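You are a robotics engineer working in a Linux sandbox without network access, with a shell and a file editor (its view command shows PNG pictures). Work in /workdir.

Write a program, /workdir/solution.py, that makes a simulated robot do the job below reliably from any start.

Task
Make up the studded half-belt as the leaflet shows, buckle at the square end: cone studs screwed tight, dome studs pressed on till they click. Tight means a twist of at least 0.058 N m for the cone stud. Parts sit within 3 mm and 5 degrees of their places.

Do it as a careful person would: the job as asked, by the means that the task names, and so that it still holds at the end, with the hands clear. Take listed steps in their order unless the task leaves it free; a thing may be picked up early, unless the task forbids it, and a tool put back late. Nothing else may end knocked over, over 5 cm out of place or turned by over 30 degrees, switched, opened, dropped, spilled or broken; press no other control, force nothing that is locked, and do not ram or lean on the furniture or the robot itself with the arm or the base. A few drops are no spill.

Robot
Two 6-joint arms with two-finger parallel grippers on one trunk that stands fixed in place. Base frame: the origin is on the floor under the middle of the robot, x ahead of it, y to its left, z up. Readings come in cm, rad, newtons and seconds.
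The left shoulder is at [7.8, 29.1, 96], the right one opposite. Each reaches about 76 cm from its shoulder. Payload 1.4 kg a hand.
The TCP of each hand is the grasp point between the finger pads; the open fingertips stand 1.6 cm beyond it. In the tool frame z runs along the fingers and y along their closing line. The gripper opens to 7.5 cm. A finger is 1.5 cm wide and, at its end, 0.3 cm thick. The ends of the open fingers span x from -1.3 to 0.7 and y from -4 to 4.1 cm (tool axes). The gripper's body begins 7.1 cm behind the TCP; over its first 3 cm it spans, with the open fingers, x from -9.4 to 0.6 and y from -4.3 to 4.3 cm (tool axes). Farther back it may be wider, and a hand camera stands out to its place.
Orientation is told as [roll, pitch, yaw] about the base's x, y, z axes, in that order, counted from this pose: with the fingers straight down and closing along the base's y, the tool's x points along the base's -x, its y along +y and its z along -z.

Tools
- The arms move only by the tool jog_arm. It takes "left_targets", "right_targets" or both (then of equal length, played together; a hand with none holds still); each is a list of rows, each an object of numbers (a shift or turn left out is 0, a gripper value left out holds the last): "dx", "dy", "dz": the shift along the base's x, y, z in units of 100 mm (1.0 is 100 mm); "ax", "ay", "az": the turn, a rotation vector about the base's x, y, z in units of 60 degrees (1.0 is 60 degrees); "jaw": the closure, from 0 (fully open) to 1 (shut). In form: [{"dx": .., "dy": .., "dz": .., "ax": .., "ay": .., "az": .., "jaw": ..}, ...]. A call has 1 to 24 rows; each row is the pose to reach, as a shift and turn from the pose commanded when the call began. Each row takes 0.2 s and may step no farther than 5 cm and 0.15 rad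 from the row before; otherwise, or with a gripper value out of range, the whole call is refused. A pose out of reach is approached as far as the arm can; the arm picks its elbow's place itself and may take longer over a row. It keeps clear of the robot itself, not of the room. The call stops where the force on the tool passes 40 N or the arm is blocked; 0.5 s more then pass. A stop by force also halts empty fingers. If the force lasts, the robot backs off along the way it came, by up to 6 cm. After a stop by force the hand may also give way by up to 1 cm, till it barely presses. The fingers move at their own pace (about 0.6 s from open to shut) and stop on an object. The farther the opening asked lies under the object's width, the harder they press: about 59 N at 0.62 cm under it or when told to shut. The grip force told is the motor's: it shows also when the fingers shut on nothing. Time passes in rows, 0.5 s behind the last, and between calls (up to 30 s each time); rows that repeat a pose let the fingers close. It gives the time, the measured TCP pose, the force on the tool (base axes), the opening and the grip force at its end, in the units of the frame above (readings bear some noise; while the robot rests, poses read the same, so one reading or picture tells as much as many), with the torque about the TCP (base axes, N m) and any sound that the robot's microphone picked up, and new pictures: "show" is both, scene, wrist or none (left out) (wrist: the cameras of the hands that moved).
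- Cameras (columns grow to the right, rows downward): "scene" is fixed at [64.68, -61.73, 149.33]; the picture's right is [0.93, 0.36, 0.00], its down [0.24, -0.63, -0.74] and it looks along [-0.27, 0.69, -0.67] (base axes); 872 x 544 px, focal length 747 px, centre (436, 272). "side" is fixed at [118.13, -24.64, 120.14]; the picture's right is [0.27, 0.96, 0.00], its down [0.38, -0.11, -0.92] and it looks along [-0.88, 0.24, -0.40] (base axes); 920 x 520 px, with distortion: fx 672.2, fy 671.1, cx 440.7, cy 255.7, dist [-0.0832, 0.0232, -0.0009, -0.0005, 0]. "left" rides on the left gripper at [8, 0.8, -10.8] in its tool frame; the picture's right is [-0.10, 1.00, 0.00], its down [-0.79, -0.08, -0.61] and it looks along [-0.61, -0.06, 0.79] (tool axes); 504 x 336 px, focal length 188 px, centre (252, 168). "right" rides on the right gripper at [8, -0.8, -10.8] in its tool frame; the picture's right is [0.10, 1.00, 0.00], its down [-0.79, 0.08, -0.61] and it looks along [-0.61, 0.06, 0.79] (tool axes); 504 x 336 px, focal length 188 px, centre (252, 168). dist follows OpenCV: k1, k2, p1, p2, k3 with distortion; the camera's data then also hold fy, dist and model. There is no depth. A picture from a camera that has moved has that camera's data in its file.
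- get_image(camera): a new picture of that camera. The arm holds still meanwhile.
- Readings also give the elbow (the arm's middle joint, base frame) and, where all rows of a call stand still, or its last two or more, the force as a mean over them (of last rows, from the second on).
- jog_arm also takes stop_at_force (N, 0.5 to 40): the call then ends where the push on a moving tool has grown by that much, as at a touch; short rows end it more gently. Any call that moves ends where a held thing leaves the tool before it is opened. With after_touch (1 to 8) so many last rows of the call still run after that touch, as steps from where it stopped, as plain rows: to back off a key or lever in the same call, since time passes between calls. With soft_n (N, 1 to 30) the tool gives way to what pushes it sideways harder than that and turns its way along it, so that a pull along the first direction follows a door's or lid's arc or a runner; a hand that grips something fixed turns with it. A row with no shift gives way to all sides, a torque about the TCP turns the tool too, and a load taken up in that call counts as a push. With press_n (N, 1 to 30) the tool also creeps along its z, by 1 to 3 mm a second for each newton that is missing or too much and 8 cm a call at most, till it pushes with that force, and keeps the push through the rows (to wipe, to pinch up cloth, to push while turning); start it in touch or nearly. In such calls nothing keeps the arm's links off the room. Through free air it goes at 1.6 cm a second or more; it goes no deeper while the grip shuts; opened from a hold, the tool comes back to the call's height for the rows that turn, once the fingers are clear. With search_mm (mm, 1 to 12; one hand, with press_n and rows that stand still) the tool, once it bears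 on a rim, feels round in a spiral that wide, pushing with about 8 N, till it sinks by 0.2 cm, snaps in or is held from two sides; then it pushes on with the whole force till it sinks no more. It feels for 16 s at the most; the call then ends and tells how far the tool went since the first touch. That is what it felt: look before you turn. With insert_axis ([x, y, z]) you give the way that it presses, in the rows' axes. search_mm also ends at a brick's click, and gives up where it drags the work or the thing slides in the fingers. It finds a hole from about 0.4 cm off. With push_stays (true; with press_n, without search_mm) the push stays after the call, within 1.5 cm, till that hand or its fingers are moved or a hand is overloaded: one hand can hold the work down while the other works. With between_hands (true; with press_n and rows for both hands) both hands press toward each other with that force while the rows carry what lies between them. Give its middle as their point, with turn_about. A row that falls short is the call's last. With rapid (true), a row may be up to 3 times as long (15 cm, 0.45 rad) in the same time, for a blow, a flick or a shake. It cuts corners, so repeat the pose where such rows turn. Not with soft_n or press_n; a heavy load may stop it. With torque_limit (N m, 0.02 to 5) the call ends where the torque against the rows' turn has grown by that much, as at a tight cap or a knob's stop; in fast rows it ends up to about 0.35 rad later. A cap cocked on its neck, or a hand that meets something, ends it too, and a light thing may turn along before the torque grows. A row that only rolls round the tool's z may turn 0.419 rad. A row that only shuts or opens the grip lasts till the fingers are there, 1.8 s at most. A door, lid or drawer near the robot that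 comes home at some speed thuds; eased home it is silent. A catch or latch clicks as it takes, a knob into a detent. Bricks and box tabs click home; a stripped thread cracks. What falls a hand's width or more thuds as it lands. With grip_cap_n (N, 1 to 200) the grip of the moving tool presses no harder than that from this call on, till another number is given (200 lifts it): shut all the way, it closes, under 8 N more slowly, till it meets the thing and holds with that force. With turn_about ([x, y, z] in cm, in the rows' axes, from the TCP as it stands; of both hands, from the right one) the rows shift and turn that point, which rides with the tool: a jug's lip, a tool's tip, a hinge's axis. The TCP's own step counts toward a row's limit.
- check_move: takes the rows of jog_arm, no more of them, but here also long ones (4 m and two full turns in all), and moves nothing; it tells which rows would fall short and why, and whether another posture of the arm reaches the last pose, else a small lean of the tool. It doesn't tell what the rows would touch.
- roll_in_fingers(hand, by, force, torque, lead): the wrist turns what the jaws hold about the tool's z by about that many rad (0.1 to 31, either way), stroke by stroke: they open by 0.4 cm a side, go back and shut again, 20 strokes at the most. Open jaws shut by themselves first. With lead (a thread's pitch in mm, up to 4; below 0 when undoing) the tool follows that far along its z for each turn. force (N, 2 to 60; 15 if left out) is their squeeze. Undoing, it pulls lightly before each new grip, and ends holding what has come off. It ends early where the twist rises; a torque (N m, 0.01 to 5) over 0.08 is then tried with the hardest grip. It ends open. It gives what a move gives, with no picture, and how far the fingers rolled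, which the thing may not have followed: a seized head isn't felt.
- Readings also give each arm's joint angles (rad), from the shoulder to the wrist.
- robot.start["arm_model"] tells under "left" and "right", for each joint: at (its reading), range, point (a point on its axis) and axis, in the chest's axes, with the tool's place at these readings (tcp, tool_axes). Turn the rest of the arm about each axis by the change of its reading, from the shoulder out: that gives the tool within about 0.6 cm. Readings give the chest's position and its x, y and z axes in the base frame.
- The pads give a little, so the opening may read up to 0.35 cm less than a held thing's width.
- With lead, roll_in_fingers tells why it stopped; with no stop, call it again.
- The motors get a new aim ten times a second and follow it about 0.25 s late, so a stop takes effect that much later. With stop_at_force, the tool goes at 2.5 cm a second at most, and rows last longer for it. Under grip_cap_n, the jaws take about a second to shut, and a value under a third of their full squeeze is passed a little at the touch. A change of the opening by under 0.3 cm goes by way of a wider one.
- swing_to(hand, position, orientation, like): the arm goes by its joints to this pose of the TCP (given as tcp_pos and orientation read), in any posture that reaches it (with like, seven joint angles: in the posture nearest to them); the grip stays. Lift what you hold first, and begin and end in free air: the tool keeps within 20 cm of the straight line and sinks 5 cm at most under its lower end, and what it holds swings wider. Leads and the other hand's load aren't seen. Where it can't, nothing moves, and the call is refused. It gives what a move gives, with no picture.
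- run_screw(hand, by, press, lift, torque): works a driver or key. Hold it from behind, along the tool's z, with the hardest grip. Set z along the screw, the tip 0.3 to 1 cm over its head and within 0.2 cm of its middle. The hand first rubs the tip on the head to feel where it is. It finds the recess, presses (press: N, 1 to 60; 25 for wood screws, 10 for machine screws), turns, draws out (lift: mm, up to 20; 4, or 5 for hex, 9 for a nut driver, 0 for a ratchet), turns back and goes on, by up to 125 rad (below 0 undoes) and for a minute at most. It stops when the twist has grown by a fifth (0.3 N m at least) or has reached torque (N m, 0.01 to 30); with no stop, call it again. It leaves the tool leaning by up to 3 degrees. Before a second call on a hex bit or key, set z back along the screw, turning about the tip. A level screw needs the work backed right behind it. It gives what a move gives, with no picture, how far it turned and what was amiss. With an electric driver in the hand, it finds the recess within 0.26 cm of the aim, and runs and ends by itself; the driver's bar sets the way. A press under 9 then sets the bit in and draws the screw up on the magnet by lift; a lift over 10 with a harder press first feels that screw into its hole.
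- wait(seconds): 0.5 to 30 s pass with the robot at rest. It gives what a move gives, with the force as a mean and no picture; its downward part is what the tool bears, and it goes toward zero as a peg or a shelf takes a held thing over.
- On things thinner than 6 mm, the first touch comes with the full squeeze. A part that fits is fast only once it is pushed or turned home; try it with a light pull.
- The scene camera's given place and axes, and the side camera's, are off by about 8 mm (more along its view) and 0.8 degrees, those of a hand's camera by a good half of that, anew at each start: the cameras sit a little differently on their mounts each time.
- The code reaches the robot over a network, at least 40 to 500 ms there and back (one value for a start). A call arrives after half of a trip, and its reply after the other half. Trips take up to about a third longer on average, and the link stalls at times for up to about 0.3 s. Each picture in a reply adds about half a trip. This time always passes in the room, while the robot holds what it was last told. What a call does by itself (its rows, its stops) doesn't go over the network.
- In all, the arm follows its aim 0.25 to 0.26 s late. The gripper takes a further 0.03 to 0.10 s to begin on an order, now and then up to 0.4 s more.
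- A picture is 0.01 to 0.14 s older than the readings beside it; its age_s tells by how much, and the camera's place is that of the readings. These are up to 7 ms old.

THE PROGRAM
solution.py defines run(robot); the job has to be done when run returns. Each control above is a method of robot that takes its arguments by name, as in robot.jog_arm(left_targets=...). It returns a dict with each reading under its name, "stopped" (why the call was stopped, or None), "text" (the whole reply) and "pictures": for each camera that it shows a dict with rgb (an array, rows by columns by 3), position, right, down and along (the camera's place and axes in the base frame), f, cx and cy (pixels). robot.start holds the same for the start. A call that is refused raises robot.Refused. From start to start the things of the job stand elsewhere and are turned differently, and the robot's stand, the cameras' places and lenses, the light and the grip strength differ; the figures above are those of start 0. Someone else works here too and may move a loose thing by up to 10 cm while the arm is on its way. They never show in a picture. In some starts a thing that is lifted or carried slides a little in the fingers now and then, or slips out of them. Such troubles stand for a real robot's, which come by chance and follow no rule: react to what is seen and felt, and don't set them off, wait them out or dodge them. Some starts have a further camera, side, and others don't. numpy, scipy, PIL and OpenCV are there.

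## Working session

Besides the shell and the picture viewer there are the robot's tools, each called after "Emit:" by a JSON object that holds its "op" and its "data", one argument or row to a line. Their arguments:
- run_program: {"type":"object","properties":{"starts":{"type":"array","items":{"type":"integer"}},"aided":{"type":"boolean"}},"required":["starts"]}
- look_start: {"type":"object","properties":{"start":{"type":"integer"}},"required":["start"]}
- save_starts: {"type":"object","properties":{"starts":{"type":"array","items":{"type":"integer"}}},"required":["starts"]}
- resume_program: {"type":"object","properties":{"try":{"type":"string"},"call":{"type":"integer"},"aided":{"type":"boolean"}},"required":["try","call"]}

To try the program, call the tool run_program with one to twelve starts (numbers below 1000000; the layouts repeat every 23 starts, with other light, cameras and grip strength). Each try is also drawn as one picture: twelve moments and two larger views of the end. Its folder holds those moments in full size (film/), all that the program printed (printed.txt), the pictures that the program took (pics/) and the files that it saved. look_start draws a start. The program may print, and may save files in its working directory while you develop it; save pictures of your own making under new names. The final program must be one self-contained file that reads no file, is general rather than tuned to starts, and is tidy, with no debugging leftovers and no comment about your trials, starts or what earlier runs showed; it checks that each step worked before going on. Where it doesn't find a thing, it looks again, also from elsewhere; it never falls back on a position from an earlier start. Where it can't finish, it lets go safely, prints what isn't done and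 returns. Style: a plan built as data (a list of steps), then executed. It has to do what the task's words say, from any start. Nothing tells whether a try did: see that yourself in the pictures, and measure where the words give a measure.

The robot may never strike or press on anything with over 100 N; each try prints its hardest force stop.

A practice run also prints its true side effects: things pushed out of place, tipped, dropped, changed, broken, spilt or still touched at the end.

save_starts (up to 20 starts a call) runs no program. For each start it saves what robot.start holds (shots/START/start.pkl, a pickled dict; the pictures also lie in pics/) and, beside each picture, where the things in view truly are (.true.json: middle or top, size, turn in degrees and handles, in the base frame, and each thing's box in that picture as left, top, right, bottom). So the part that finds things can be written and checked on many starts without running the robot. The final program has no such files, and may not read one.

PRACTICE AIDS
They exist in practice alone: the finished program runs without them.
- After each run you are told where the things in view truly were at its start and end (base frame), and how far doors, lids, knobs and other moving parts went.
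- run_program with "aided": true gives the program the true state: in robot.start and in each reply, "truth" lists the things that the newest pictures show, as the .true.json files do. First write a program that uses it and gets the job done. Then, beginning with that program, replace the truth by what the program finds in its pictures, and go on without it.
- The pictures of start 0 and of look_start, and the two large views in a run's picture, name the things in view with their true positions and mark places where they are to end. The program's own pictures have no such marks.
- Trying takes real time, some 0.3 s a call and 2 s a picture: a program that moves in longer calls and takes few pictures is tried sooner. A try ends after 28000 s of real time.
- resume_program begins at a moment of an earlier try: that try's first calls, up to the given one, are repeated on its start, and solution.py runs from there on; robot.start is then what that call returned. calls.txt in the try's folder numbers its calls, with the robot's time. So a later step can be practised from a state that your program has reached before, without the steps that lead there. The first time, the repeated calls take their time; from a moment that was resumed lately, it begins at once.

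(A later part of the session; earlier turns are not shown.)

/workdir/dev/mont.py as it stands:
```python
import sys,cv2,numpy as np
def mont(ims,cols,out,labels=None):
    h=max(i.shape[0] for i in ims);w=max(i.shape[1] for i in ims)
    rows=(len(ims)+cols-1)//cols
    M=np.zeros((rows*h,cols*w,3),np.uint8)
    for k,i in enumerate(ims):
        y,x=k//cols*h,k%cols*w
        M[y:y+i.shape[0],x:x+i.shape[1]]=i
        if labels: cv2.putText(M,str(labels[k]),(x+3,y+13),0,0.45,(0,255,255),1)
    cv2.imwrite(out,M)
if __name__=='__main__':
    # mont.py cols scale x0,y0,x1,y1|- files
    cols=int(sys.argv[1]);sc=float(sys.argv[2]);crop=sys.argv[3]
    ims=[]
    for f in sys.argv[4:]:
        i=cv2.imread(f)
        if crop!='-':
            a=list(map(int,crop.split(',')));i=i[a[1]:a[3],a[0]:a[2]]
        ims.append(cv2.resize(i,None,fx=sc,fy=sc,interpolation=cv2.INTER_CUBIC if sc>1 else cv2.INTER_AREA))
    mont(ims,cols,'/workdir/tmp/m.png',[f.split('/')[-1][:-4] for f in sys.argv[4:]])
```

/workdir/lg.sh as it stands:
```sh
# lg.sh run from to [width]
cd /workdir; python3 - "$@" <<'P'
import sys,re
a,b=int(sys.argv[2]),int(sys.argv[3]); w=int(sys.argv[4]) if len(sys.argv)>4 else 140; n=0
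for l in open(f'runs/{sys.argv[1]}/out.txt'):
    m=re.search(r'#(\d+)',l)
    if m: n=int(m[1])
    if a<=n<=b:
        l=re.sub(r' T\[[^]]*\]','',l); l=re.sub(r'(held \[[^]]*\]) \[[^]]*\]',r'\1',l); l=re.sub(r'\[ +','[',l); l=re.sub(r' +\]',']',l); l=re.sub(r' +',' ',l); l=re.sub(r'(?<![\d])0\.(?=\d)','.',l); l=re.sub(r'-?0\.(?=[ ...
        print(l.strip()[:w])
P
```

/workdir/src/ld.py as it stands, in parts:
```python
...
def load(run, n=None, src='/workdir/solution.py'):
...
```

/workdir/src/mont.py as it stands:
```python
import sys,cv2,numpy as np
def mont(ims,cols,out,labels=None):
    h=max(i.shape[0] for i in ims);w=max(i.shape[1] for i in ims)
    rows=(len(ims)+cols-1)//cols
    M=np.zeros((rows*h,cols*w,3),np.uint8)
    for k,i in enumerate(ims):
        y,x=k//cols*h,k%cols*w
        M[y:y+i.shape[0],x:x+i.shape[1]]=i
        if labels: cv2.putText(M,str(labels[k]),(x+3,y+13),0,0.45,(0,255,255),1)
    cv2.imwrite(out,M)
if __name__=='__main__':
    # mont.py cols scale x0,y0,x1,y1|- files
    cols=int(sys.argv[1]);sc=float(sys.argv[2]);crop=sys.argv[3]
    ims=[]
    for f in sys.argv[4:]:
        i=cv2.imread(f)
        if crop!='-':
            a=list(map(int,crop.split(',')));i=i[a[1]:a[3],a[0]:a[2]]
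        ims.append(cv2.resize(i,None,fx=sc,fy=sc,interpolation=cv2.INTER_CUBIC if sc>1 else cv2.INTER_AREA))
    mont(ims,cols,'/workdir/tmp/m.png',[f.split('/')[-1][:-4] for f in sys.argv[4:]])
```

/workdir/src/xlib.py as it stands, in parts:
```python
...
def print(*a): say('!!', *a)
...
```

View /workdir/tmp/m.png

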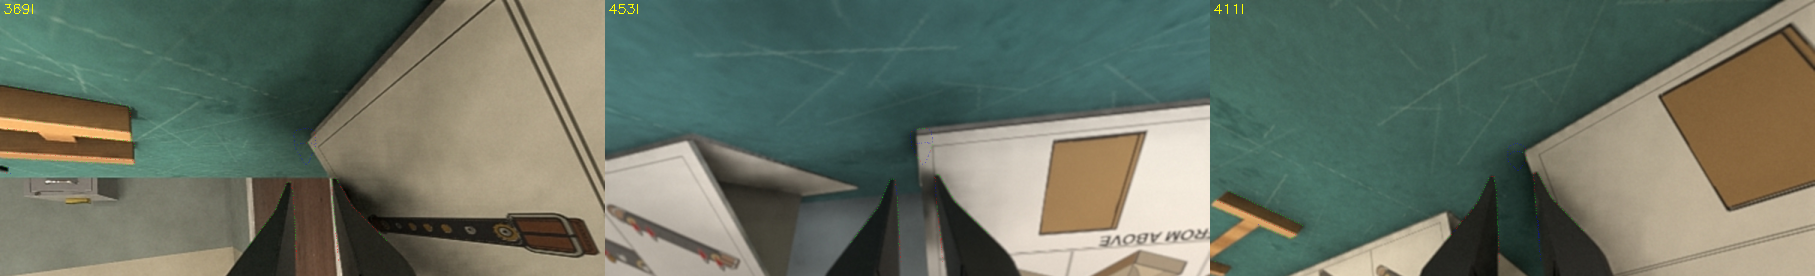

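```bash
cd /workdir; sh lg.sh 030_start26 71 90 160 | tail -14; echo; sh lg.sh 030_start44 96 131 160; cd src; python mont.py 3 0.6 - $(ls ../runs/030_start26/v/0[78]*.jpg | tail -6) 
```

```text
#74 l [-.19 -.17 0] .1 M.85
#76 l [.01 -.06 -.02] .1 M.84
got #78 F[7.3 -.8 -1.9] w3.88 g22.4
#79 l [-.21 .05 -.1] .2 M.64 held [.04 0 .03] m=.81 [[.14 .09 .17] foot 3.8 tilt 0 yaw -90.0] backing strap:.0 buckle tab:.0 ring tab:.1 filler strip:.0
!! Trouble: the backing strap is not where it should be
#80 l [-.01 -.05 .13] .4 M.48 held [-.01 -.01 .01] m=.90 [[0 -.07 -.01] foot 3.8 tilt 1 yaw -94.0] backing strap:.0 filler strip:.2
#86 l [.16 .29 .14] .6 M.70 backing strap:.1 filler strip:.1
== face strap .0 #90 t=None real=184
take Grip left cost 7.3 pitch 38 roll 14 at [0 0 .35] from [-14.09 10.1 1.17] to [1.24 -1.49 2.53] spare 1.7 8.2

#98 l [.1 .04 .14] .2 M.85
#100 l [-.01 -.02 -.02] .1 M.84
got #102 F[1.9 -.3 -2.] w3.95 g23.7
#103 l [-.44 -.19 -.08] .1 M.94 held [0 0 -.01] m=.87 [[-.03 .06 .03] foot 3.8 tilt 0 yaw -45.0]
#104 l [.25 .18 .08] .1 M.94 held [0 0 -.01] m=.90 [[.01 .07 -.06] foot 4.1 tilt 0 yaw -45.0]
#108 l [-.01 -.02 .01] .0 M.93 held [0 0 0] m=.93 [[-.05 .03 .04] foot 3.2 tilt 0 yaw -45.0]
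#112 l [.01 -.01 -.01] .1 M.91 held [0 0 0] m=.93 [[.02 .02 -.01] foot 3.2 tilt 0 yaw -45.0]
#114 l [.02 .02 .05] .1 M.94 held [0 0 0] m=.95 [[.05 .05 .02] foot 3.0 tilt 0 yaw -45.0]
#118 l [.03 -.07 .05] .1 M.92 held [.01 0 -.01] m=.93 [[-.04 .03 -.02] foot 2.8 tilt 0 yaw -45.0]
sunk -.04 ahead .59 [.28 .04 1.47] [.28 .08 1.46] #118 F[.2 -.4 7.7] w3.95 g23.3
#120 l [-.3 -.06 -.1] .2 M.75 held [0 0 0] m=.78 [[-.03 .01 -.05] foot 3.8 tilt 0 yaw -45.0] backing strap:.0 filler strip:.3
!! Trouble: the backing strap is not where it should be
#121 l [-.05 -.07 .13] .2 M.53 held [0 0 .01] m=.90 [[.16 .03 -.03] foot 3.6 tilt 1 yaw -37.0] backing strap:.0 ring tab:.2 filler strip:.2
#127 l [.18 .03 -.16] .3 M.63 backing strap:.1 ring tab:.2 filler strip:.2
== face strap .0 #131 t=None real=230
take Grip left cost .7 pitch 30 roll 0 at [0 0 .35] from [-11.37 14.74 1.17] to [-.04 -1.52 2.53] spare 5.5 2.6
```

View /workdir/tmp/m.png

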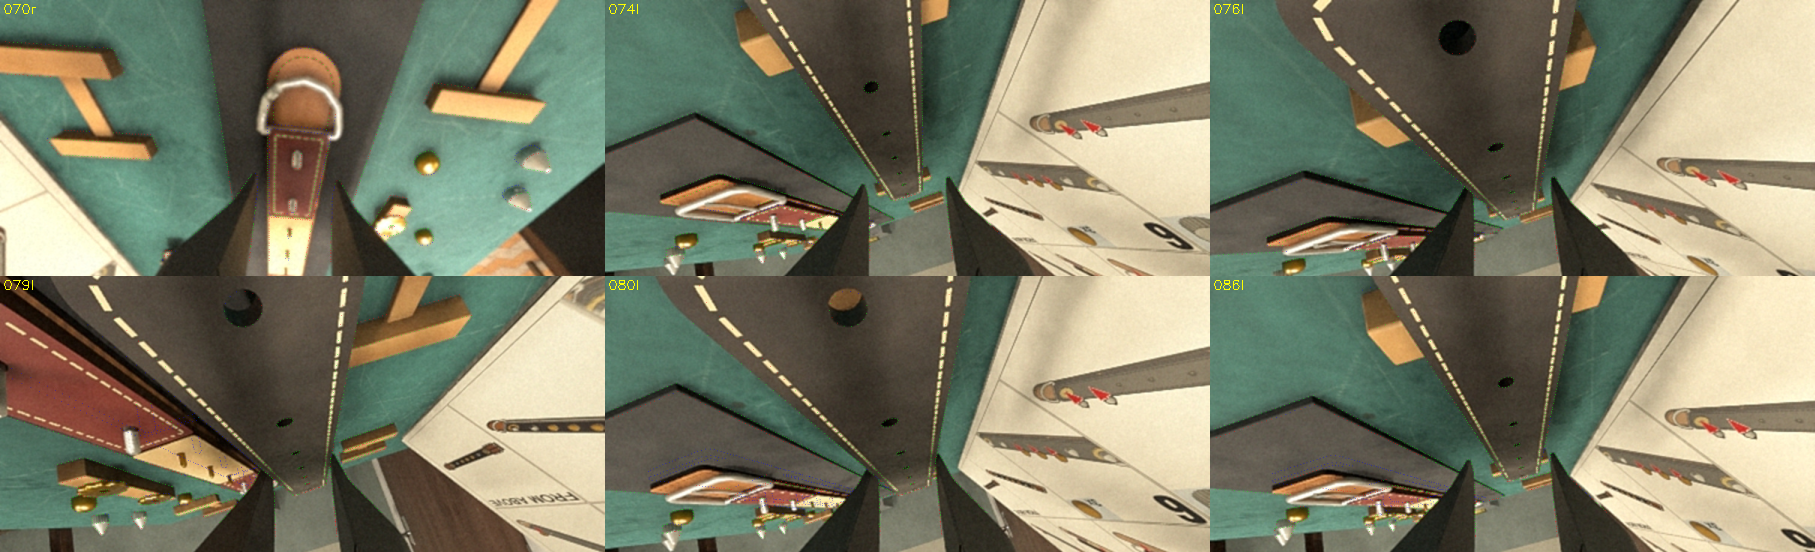

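```bash
cd /workdir/src; cat > tr.py <<'E'
import pickle,sys
log=pickle.load(open(f'/workdir/runs/{sys.argv[1]}/log.pkl','rb'))[0]; a,b=int(sys.argv[2]),int(sys.argv[3]); last=None
for n,name,kw,r in log:
    if a<=n<=b and r.get('truth') and (name=='get_image' or kw.get('show')=='wrist'):
        s=' '.join(f"{x['name'][:4]}{x['centre']}y{x['yaw']:.0f}t{x['tilt']}".replace(', ',' ') for x in r['truth'] if any(k in x['name'] for k in sys.argv[4:]))
        if s!=last: print(n,s)
        last=s
E
python tr.py 030_start26 70 80 backing face; python tr.py 030_start44 112 196 backing face;  sh ../lg.sh 030_start44 132 168 120 | grep -E 'sunk|!!'; python - <<'P'
import pickle,numpy as np
log=pickle.load(open('/workdir/runs/030_start26/log.pkl','rb'))[0]
for n,name,kw,r in log[76:79]:
    print(n,r['t'],r['left_tcp_pos'],[np.round([x['dx']*10,x['dy']*10,x['dz']*10,x['az']*60],1).tolist() for x in kw['left_targets']])
P
```

```text
70 face[62.9 10.6 75.4]y-93t0 back[51.5 -3.0 75.6]y-90t0
79 face[56.5 -3.3 78.0]y-90t0 back[50.0 -4.2 75.6]y-89t0
80 face[63.0 10.4 78.0]y-94t1 back[50.0 -4.2 75.6]y-89t0
112 face[56.6 1.9 77.4]y-45t0 back[55.1 1.4 75.6]y-47t0
114 face[56.7 2.0 77.3]y-45t0 back[55.1 1.4 75.6]y-47t0
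118 face[56.8 1.9 77.0]y-45t0 back[55.1 1.4 75.6]y-47t0
120 face[59.9 5.9 78.0]y-45t0 back[55.1 1.4 75.6]y-47t0
121 face[58.9 20.7 77.9]y-37t1 back[55.1 1.4 75.6]y-47t0
127 face[59.0 20.6 75.4]y-38t0 back[55.1 1.4 75.6]y-47t0
131 face[59.0 20.6 75.4]y-38t0
133 face[59.0 20.6 75.4]y-38t0 back[55.1 1.4 75.6]y-47t0
139 face[58.9 4.6 78.0]y-47t0 back[55.1 1.4 75.6]y-47t0
140 face[55.7 1.0 78.1]y-47t0 back[54.4 0.6 75.6]y-51t0
145 face[55.4 1.0 77.1]y-48t1 back[54.4 0.6 75.6]y-51t0
148 face[55.4 1.1 77.3]y-47t0 back[54.4 0.6 75.6]y-51t0
150 face[55.5 1.0 77.4]y-47t0 back[54.4 0.6 75.6]y-51t0
155 face[55.8 0.8 77.0]y-48t0 back[54.4 0.6 75.6]y-51t0
157 face[58.9 4.3 77.9]y-48t0 back[54.4 0.6 75.6]y-51t0
158 face[58.9 20.5 78.0]y-38t0 back[54.4 0.6 75.6]y-51t0
164 face[59.0 20.4 75.4]y-38t0 back[54.4 0.6 75.6]y-51t0
168 face[59.0 20.4 75.4]y-38t0
170 face[59.0 20.4 75.4]y-38t0 back[54.4 0.6 75.6]y-51t0
176 face[58.7 3.3 78.5]y-51t1 back[54.4 0.6 75.6]y-51t0
177 face[54.2 0.8 77.1]y-51t1 back[52.0 -0.2 75.6]y-51t0
181 face[55.1 -0.1 77.8]y-51t1 back[52.0 -0.2 75.6]y-51t0
184 face[54.7 0.2 77.4]y-51t0 back[52.0 -0.2 75.6]y-51t0
190 face[54.7 0.1 76.0]y-51t0 back[52.0 -0.2 75.6]y-51t0
192 face[55.2 0.5 75.3]y-49t22 back[52.0 -0.2 75.6]y-51t0
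196 face[55.2 0.5 75.3]y-49t22
sunk -.04 ahead .68 [.4 .12 1.47] [.39 .04 1.44] #155 F[-5.2 3.5 7.8] w3.95 g22.8
!! Trouble: the backing strap is not where it should be
77 188.0 [63.58, 11.06, 76.25] [[0.0, 0.0, 0.0, 0.0]]
78 189.4 [63.49, 11.08, 77.01] [[0.0, -0.0, 0.4, -0.0], [0.0, -0.0, 0.8, -0.0], [0.0, -0.0, 1.2, -0.0]]
79 192.9 [56.85, -2.68, 78.7] [[-1.1, 0.1, 0.3, -0.1], [-1.1, 0.1, 0.3, -0.1], [-0.8, -3.0, 1.7, 0.3], [-1.8, -5.9, 1.7, 0.8], [-3.2, -8.7, 1.7, 1.4], [-4.7, -11.4, 1.6, 2.0], [-6.6, -14.0, 2.9, 2.7], [-6.3, -13.5, 2.4, 3.2], [-6.4, -13.7, 2.2, 3.0], [-6.5, -13.9, 2.0, 2.8], [-6.6, -14.0, 1.8, 2.7], [-6.6, -14.0, 1.6, 2.7], [-6.6, -14.0, 1.4, 2.7]]
```

```bash
cd /workdir/src; python tr.py 030_start44 95 112 backing face; python - <<'P'
import pickle,numpy as np
log=pickle.load(open('/workdir/runs/030_start44/log.pkl','rb'))[0]
for n,name,kw,r in log:
  if n in (103,104,140,176,177):
    print(n,r['left_tcp_pos'],r['left_joint angles'][3],r['left_wrist_force'],str([np.round([x['dx']*10,x['dy']*10,x['dz']*10,np.hypot(x['ax'],x['ay'])*60],1).tolist() for x in kw['left_targets']][-10:-4]).replace(', ',' '))
P
sh ../lg.sh 030_start44 170 181 120; python mont.py 3 0.6 - ../runs/030_start44/v/{103,104,177}l.jpg
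```

```text
95 face[58.9 20.8 75.4]y-38t0 back[56.2 2.4 75.6]y-45t0
103 face[59.6 5.8 78.0]y-45t0 back[56.2 2.4 75.6]y-45t0
104 face[57.0 1.9 78.3]y-45t0 back[55.1 1.4 75.6]y-47t0
108 face[56.6 2.0 77.5]y-45t0 back[55.1 1.4 75.6]y-47t0
112 face[56.6 1.9 77.4]y-45t0 back[55.1 1.4 75.6]y-47t0
103 [59.87, 6.06, 78.53] 0.522 [-8.1, 2.7, 0.9] [[2.0 -10.0 1.1 0.3] [1.8 -12.5 1.3 0.4] [1.7 -13.8 2.2 0.5] [1.3 -15.0 3.1 0.5] [1.6 -14.5 2.6 0.5] [1.5 -14.7 2.4 0.5]]
104 [56.88, 2.37, 78.84] 0.771 [-0.8, 0.9, 2.1] [[-0.0 0.0 -0.0 0.0] [-0.9 -1.3 0.1 0.1] [-1.9 -2.5 0.1 0.1] [-3.1 -3.6 1.7 0.2] [-2.8 -3.1 1.2 0.2] [-2.9 -3.3 1.0 0.2]]
140 [55.63, 1.43, 78.65] 0.827 [-3.6, 2.1, 1.1] [[-0.1 -0.0 -0.0 0.1] [-1.1 -1.2 0.0 0.1] [-2.2 -2.4 0.1 0.1] [-3.5 -3.4 1.6 0.1] [-3.3 -3.0 1.1 0.1] [-3.4 -3.2 0.9 0.1]]
176 [58.91, 3.72, 78.8] 0.435 [-0.6, -0.8, 0.5] [[1.3 -11.2 1.1 0.2] [0.8 -14.0 1.3 0.2] [-0.1 -15.1 1.2 1.7] [-1.2 -16.2 1.2 3.5] [-0.0 -16.1 2.1 0.8] [0.2 -16.5 2.3 0.2]]
177 [54.44, 1.13, 78.09] 0.86 [-6.6, 2.8, 0.5] [[-0.8 -0.9 -0.0 0.2] [-1.8 -1.6 -0.1 0.4] [-2.9 -2.3 -0.2 0.6] [-4.1 -2.9 1.2 0.9] [-3.8 -2.5 0.7 0.9] [-3.9 -2.7 0.5 0.9]]
#170 l [.06 .08 .11] .1 M.86
#173 l [-.04 .04 .01] .1 M.84
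got #175 F[-2.9 .8 -1.1] w3.95 g21.7
#176 l [-.1 -.01 .29] .7 M.93 held [.02 0 .01] m=.86 [[-.05 -.01 -.09] foot 4.1 tilt 1 yaw -51.0]
#177 l [-.36 .06 -.69] 1.3 M.76 held [0 0 0] m=.73 [[.09 .04 .09] foot 2.8 tilt 1 yaw -51.0]
#181 l [.43 .07 .4] .7 M.78 held [-.01 0 0] m=.76 [[-.02 0 .05] foot 3.3 tilt 1 yaw -51.0]
```

View /workdir/tmp/m.png

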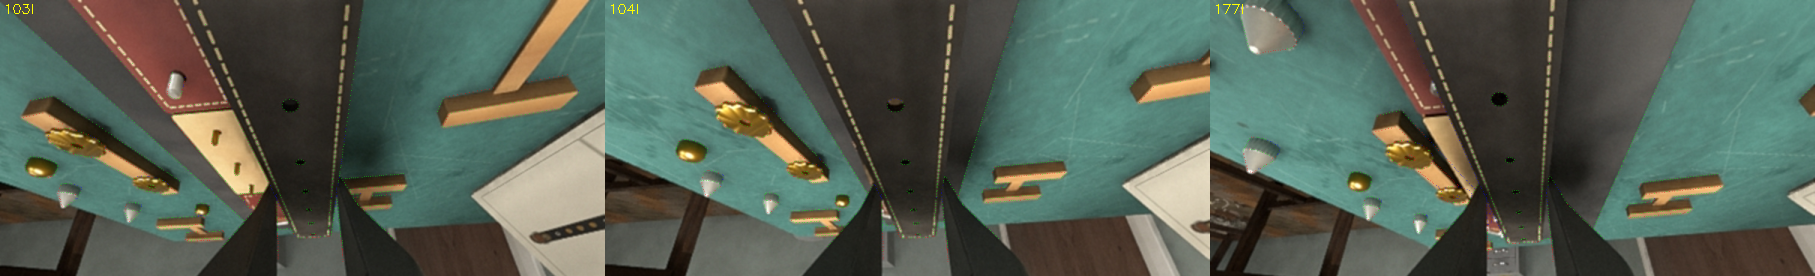

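```bash
cd /workdir/src && wc -l *.py && cat geom.py shapes.py
```

```text
   237 arm.py
    10 build.py
   184 cell.py
    26 dbg.py
    11 ed.py
    16 fr.py
   123 geom.py
   147 grasp.py
    77 harness.py
    74 job.py
    11 ld.py
    20 mont.py
    12 off.py
    53 rp.py
   181 shapes.py
   240 skills.py
   147 survey.py
    18 t1.py
    24 t2.py
    14 t3.py
    15 t4.py
    11 t5.py
    12 t6.py
    25 t7.py
     7 tr.py
   268 vis.py
     8 x1.py
    18 x2.py
    21 x3.py
    15 x4.py
    11 x5.py
    34 xlib.py
     2 xw.py
  2072 total
import contextlib
import functools
import itertools
import re
from collections import namedtuple

import cv2
import numpy as np
from scipy.spatial import ConvexHull
from scipy.spatial.transform import Rotation

# ---------------------------------------------------------------- poses

DEG = np.pi / 180
UP = np.array([0.0, 0.0, 1.0])
DOWN = np.diag([-1.0, 1.0, -1.0])


def rot(vector):
    return Rotation.from_rotvec(np.asarray(vector, float)).as_matrix()


def rotvec(R):
    return Rotation.from_matrix(R).as_rotvec()


def norm(v):
    return np.linalg.norm(v, axis=-1)


def bearing(v):
    return np.arctan2(v[1], v[0])


def tool_axes(yaw, pitch=0.0, roll=0.0):
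    """Axes of a hand whose wrist leans toward its camera by pitch and whose closing line slopes by roll."""
    return Rotation.from_euler("ZXY", [yaw, roll, -pitch]).as_matrix() @ DOWN


class Pose:
    """A place and axes, with the poses that ride along when it moves."""

    def __init__(self, p=(0, 0, 0), R=np.eye(3)):
        self.p, self.R, self.riders = np.array(p, float), np.array(R, float), []

    def __matmul__(self, other):
        return Pose(self.at(other.p), self.R @ other.R)

    def __sub__(self, other):
        return np.r_[self.p - other.p, rotvec(self.R @ other.R.T)]

    def inverse(self):
        return Pose(-self.p @ self.R, self.R.T)

    def at(self, local):
        return np.asarray(local, float) @ self.R.T + self.p

    def local(self, point):
        return (np.asarray(point, float) - self.p) @ self.R

    def shifted(self, shift=0.0):
        return Pose(self.p + shift, self.R)

    def turned(self, vector, about):
        return Pose(about + rot(vector) @ (self.p - about), rot(vector) @ self.R)

    @property
    def yaw(self):
        return bearing(self.R[:, 0])

    @property
    def tilt(self):
        return np.arccos(np.clip(self.R[2, 2], -1, 1))

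    def family(self):
        return [self] + [member for rider in self.riders for member in rider.family()]

    def move_to(self, pose):
        change = pose @ self.inverse()
        change.R = rot(rotvec(change.R))
        for member in self.family():
            member.p, member.R = change.at(member.p), change.R @ member.R


# ---------------------------------------------------------------- arm geometry

UPPER_ARM, FOREARM, FOREARM_BEND = 26.4, np.hypot(24.5, 6.0), np.arctan2(6.0, 24.5)
SHOULDER_OFFSET, WRIST_LINK, WRIST_TO_TCP = 2.0, 7.4, np.array([4.4, 0.0, 16.63])
JOINT_RANGE = np.array([[-2.56, 2.99], [-1.51, 2.03], [0.42, 3.03], [-1.51, 1.51], [0.06, 3.08], [-2.03, 2.03]])


def arm_root(side):
    return np.array([6.0, 30.0 * side, 96.0])


def inverse_kinematics(side, pose):
    """Joint angles for a tool pose in the base frame, and how many cm of reach are to spare."""
    wrist = pose.p - pose.R @ WRIST_TO_TCP - arm_root(side)
    azimuth = bearing(wrist)
    lean, sway, twist = Rotation.from_matrix(rot(-azimuth * UP) @ pose.R @ DOWN).as_euler("YXZ") * [-1, 1, 1]
    out = norm(wrist[:2]) - SHOULDER_OFFSET - WRIST_LINK * np.sin(lean)
    high = wrist[2] + WRIST_LINK * np.cos(lean)
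    span = np.hypot(out, high)
    bend = np.arccos(np.clip((span ** 2 - UPPER_ARM ** 2 - FOREARM ** 2) / (2 * UPPER_ARM * FOREARM), -1, 1))
    shoulder = np.arctan2(out, high) - np.arctan2(FOREARM * np.sin(bend), UPPER_ARM + FOREARM * np.cos(bend))
    elbow = bend + FOREARM_BEND
    q = [-azimuth * side, shoulder, elbow, np.pi - lean - shoulder - elbow, np.pi / 2 + sway * side, twist * side]
    return np.array(q), UPPER_ARM + FOREARM - span


def forward_kinematics(side, q):
    """Tool pose in the base frame, and a point on each joint's axis with its direction."""
    plane = rot(-q[0] * side * UP)
    slope = q[1] + q[2] - FOREARM_BEND
    link = plane @ rot([0, q[1] + q[2] + q[3] - np.pi, 0])
    flange = link @ rot([(q[4] - np.pi / 2) * side, 0, 0])
    points = np.cumsum([arm_root(side), plane[:, 0] * SHOULDER_OFFSET,
                        plane @ [np.sin(q[1]), 0, np.cos(q[1])] * UPPER_ARM,
                        plane @ [np.sin(slope), 0, np.cos(slope)] * FOREARM,
                        -link[:, 2] * WRIST_LINK, np.zeros(3)], 0)
    axes = np.array([-side * UP, plane[:, 1], plane[:, 1], plane[:, 1], link[:, 0] * side, flange[:, 2] * side])
    R = flange @ rot(q[5] * side * UP) @ DOWN
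    return Pose(points[5] + R @ WRIST_TO_TCP, R), points, axes
from geom import *

# ---------------------------------------------------------------- what the things look like (cm)

POSTS = (-11.2, -7.0, -3.4, 0.0, 3.4, 7.0, 11.2)
POST_TOPS = (2.81, 2.51, 2.27, 2.27, 2.27, 2.51, 2.81)
POST_RADII = (0.238, 0.238, 0.172, 0.172, 0.172, 0.238, 0.238)
MAT_TOP, BACKING_TOP, FILLER_TOP, FACE_TOP, WASHER_TOP, REST_TOP = 0.37, 0.78, 1.38, 1.73, 2.02, 1.17

WORK_AREA = (-38, -19, -1), (23, 15, 1)

# Colours as log(red / green), log(green / blue) and 0.4 log(green), counted from the mat's grey
GREY, BLACK, BENCH, WOOD = (0.0, 0.0, 0.0), (0.0, 0.0, -0.35), (-0.39, 0.03, 0.15), (0.22, 0.3, 0.21)
TAN, WINE, CREAM, SLATE = (0.33, 0.42, 0.24), (0.47, 0.08, 0.04), (0.08, 0.25, 0.39), (0.05, 0.06, 0.05)
STEEL, PEWTER = (0.0, 0.04, 0.26), (-0.08, 0.04, 0.15)
BRASS, POST_BRASS, GILT = (0.06, 0.8, 0.02), (0.5, 1.1, 0.0), (0.19, 0.75, 0.18)
USUAL_GREY = np.array([0.03, 0.03, 1.8])
OUTLINE, DARK_LINE, LIGHT_LINE, RIM, CREASE = range(5)


def circle(radius, z, count):
    a = np.arange(count) * 2 * np.pi / count
    return np.c_[radius * np.cos(a), radius * np.sin(a), np.full(count, z)]


def rounded(x0, x1, half, z, r0=0.0, r1=0.0, arc=8):
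    """Corners, anticlockwise, of a rectangle whose ends have the corner radii r0 and r1."""
    centres = [(x1 - r1, r1 - half, r1), (x1 - r1, half - r1, r1), (x0 + r0, half - r0, r0), (x0 + r0, r0 - half, r0)]
    return np.array([(x + r * np.cos(a), y + r * np.sin(a), z) for i, (x, y, r) in enumerate(centres)
                     for a in np.linspace(i - 1, i, arc if r else 1) * np.pi / 2])


def trace(corners, step, closed=True):
    """Evenly spaced points along a line of corners, and the stride that leads from each to the next."""
    corners = np.vstack([corners, corners[:1]]) if closed else np.asarray(corners)
    run = np.r_[0, np.cumsum(norm(np.diff(corners, axis=0)))]
    marks = np.arange(step / 2, run[-1] - step / 4, step)
    a, b = (np.stack([np.interp(marks + d * step, run, c) for c in corners.T], 1) for d in (-0.1, 0.1))
    return (a + b) / 2, (b - a) * 5


class Solid:
    """A convex piece of a thing."""

    def __init__(self, corners, colour, side_colour=None):
        self.corners, self.colour = np.array(corners, float), colour
        self.planes = np.unique(ConvexHull(self.corners).equations.round(5), axis=0)
        self.colours = np.where(np.abs(self.planes[:, 2:3]) > 0.5, colour, side_colour or colour)


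class Shape:
    """The solids of a thing, and the edges and lines by which it is measured."""

    def __init__(self):
        self.solids, self.plates, self.lines, self.rounds = [], [], [], []

    def block(self, low, high):
        self.solids.append(Solid(list(itertools.product(*zip(low, high))), BLACK))
        return self

    def plate(self, x0, x1, half, z0, z1, colour, r0=0.0, r1=0.0, shade=-0.3):
        self.plates.append((*trace(rounded(x0, x1, half, z1, r0, r1), 0.2), z1 - z0))
        corners = np.vstack([rounded(x0, x1, half, z, r0, r1, 4) for z in (z0, z1)])
        self.solids.append(Solid(corners, colour, (0.7 * colour[0], colour[1], shade)))
        return self

    def line(self, corners, kind, step=0.2, closed=True):
        self.lines.append((*trace(corners, step, closed), kind))
        return self

    def holes(self, places, radius, z):
        for x in places:
            self.line(circle(radius, z, 24) + [x, 0, 0], RIM, 0.12)
        return self

    def turned(self, profile, colour, x=0.0):
        self.rounds.append(np.vstack([circle(r, z, 36) for r, z in profile]) + [x, 0, 0])
        self.solids.append(Solid(np.vstack([circle(r, z, 12) for r, z in profile]) + [x, 0, 0], colour))
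        return self

    def skin(self):
        """Points all over the shape, for keeping clear of it."""
        rims = [points[::2] - drop * UP for points, _, thick in self.plates for drop in (0, thick)]
        return np.vstack([solid.corners for solid in self.solids] + rims)

    def wire(self, path):
        for a, b in zip(path, path[1:]):
            ends = [circle(0.22, z, 6) + [*end, 0] for end in (a, b) for z in (0.08, 0.52)]
            self.solids.append(Solid(np.vstack(ends), STEEL))
        return self


def belt_shape():
    shape = Shape().plate(-17.8, 16.8, 2.01, MAT_TOP, BACKING_TOP, TAN, 0.4, 2.0)
    shape.line(rounded(-17.44, 16.43, 1.65, BACKING_TOP, 0.0, 1.64), DARK_LINE)
    for x, top, r in zip(POSTS, POST_TOPS, POST_RADII):
        shape.turned([(r, BACKING_TOP), (r, top - 0.11), (r - 0.1, top)], STEEL if r > 0.2 else POST_BRASS, x)
    return shape


def tab_shape(wire):
    shape = Shape().plate(-3.63, 4.0, 1.81, 0, 0.6, WINE, 0.3, 0.3)
    return shape.line(rounded(-3.25, 3.65, 1.45, 0.6), LIGHT_LINE).holes((-2.1, 2.1), 0.283, 0.6).wire(wire)


def rest_shape(*bars):
    shape = Shape()
    shape.solids.append(Solid(list(itertools.product(bars, (-0.5, 0.5), (0, 0.5))), WOOD))
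    for x in bars:
        shape.plate(x - 0.6, x + 0.6, 3.0, 0, REST_TOP, WOOD, shade=-0.1)
    return shape


def finger_shape(side):
    """A finger whose pad lies at y = 0. Each section gives z, the x of its back and front, and its thickness."""
    sections = [(1.6, -0.49, 0.66, 0.27), (-1.3, -2.8, 0.71, 0.77), (-3.8, -4.62, 0.76, 1.79), (-7.1, -7.2, 0.8, 2.75)]
    shape = Shape()
    for pair in zip(sections, sections[1:]):
        shape.solids.append(Solid([(x, y * side, z) for z, back, front, thick in pair
                                   for x, y in ((back, 0), (back, 0.25), (front, 0), (front, thick))], BLACK))
        if pair[1] != sections[-1]:
            shape.rounds.append(shape.solids[-1].corners)
    return shape


WIRES = {"buckle tab": [(-3.6, -2.3), (-7.0, -2.35), (-7.45, -1.8), (-7.45, 0), (-3.8, 0), (-7.45, 0), (-7.45, 1.8),
                        (-7.0, 2.35), (-3.6, 2.3)],
         "ring tab": [(-4.0 - 2.4 * np.sin(a), 2.4 * np.cos(a)) for a in np.linspace(-0.2, np.pi + 0.2, 8)]}
ROUND = ("rosette washer", "cone stud", "dome stud")
SHAPES = {
    "mat": Shape().plate(-21.48, 21.48, 4.98, 0, MAT_TOP, GREY),
    "backing strap": belt_shape(),
    "buckle tab": tab_shape(WIRES["buckle tab"]),
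    "ring tab": tab_shape(WIRES["ring tab"]),
    "filler strip": Shape().plate(-4.93, 4.93, 1.84, 0, 0.6, CREAM, 0.35, 0.35).holes(POSTS[2:5], 0.23, 0.6),
    "face strap": (Shape().plate(-12.6, 12.6, 2.0, 0, 0.35, SLATE, 0.8, 0.8)
                   .line(rounded(-12.24, 12.24, 1.65, 0.35, 0.45, 0.45), LIGHT_LINE)
                   .holes(POSTS[2:5], 0.23, 0.35).holes(POSTS[:2] + POSTS[5:], 0.287, 0.35)),
    "rosette washer": Shape().turned([(1.21, 0), (1.21, 0.29)], GILT).holes((0,), 0.272, 0.29),
    "cone stud": Shape().turned([(0.675, 0), (0.675, 0.84), (0.11, 2.0)], PEWTER).line(circle(0.66, 0.89, 24), CREASE, 0.12),
    "dome stud": Shape().turned([(0.765, 0)] + [(0.765 * np.cos(a), 0.63 + 0.585 * np.sin(a))
                                                for a in np.linspace(0, 1.4, 5)], BRASS),
    "tab rest": rest_shape(-3.75, 3.75),
    "filler rest": rest_shape(-2.45, 2.45),
    "face rest": rest_shape(-9.0, 9.0),
    "washer rest": Shape().plate(-4.99, 4.99, 0.79, 0, REST_TOP, WOOD, shade=-0.1),
    "first finger": finger_shape(-1),
    "second finger": finger_shape(1),
    "hand": (Shape().block((-9.4, -5.0, -11.0), (0.6, 5.0, -7.1)).block((-8.5, -4.0, -20.0), (0.0, 4.0, -11.0))
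             .block((0.0, -2.2, -14.0), (9.0, 2.2, -11.3))),
    "camera": Shape().block((-1.2, -1.2, -2.5), (1.2, 1.2, -0.01)),
}


class Thing(Pose):
    """A thing in the room, with the covariance of its place and turn."""

    def __init__(self, kind, pose=Pose()):
        super().__init__(pose.p, pose.R)
        self.kind, self.shape = kind, SHAPES[kind]
        self.cov, self.match, self.shown, self.covered = np.zeros((6, 6)), 0.0, 0, False

    @property
    def corners(self):
        return self.at(np.vstack([solid.corners for solid in self.shape.solids]))

    def distance(self, points):
        """About how far each point is outside the thing."""
        points = self.local(points)
        return np.min([(points @ s.planes[:, :3].T + s.planes[:, 3]).max(-1) for s in self.shape.solids], 0)


def spread(shift, turn, axes=np.eye(3)):
    """Covariance of a pose from its spreads (cm, degrees) along the given axes."""
    root = np.kron(np.eye(2), axes) * np.r_[np.broadcast_to(shift, 3), np.broadcast_to(turn, 3) * DEG]
    return root @ root.T


def flat(shift, turn, thing):
    """The covariance of a thing that can only slide and turn on what it stands on."""
    return spread((shift, shift, 0), (0, 0, 0 if thing.kind in ROUND else turn))
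```

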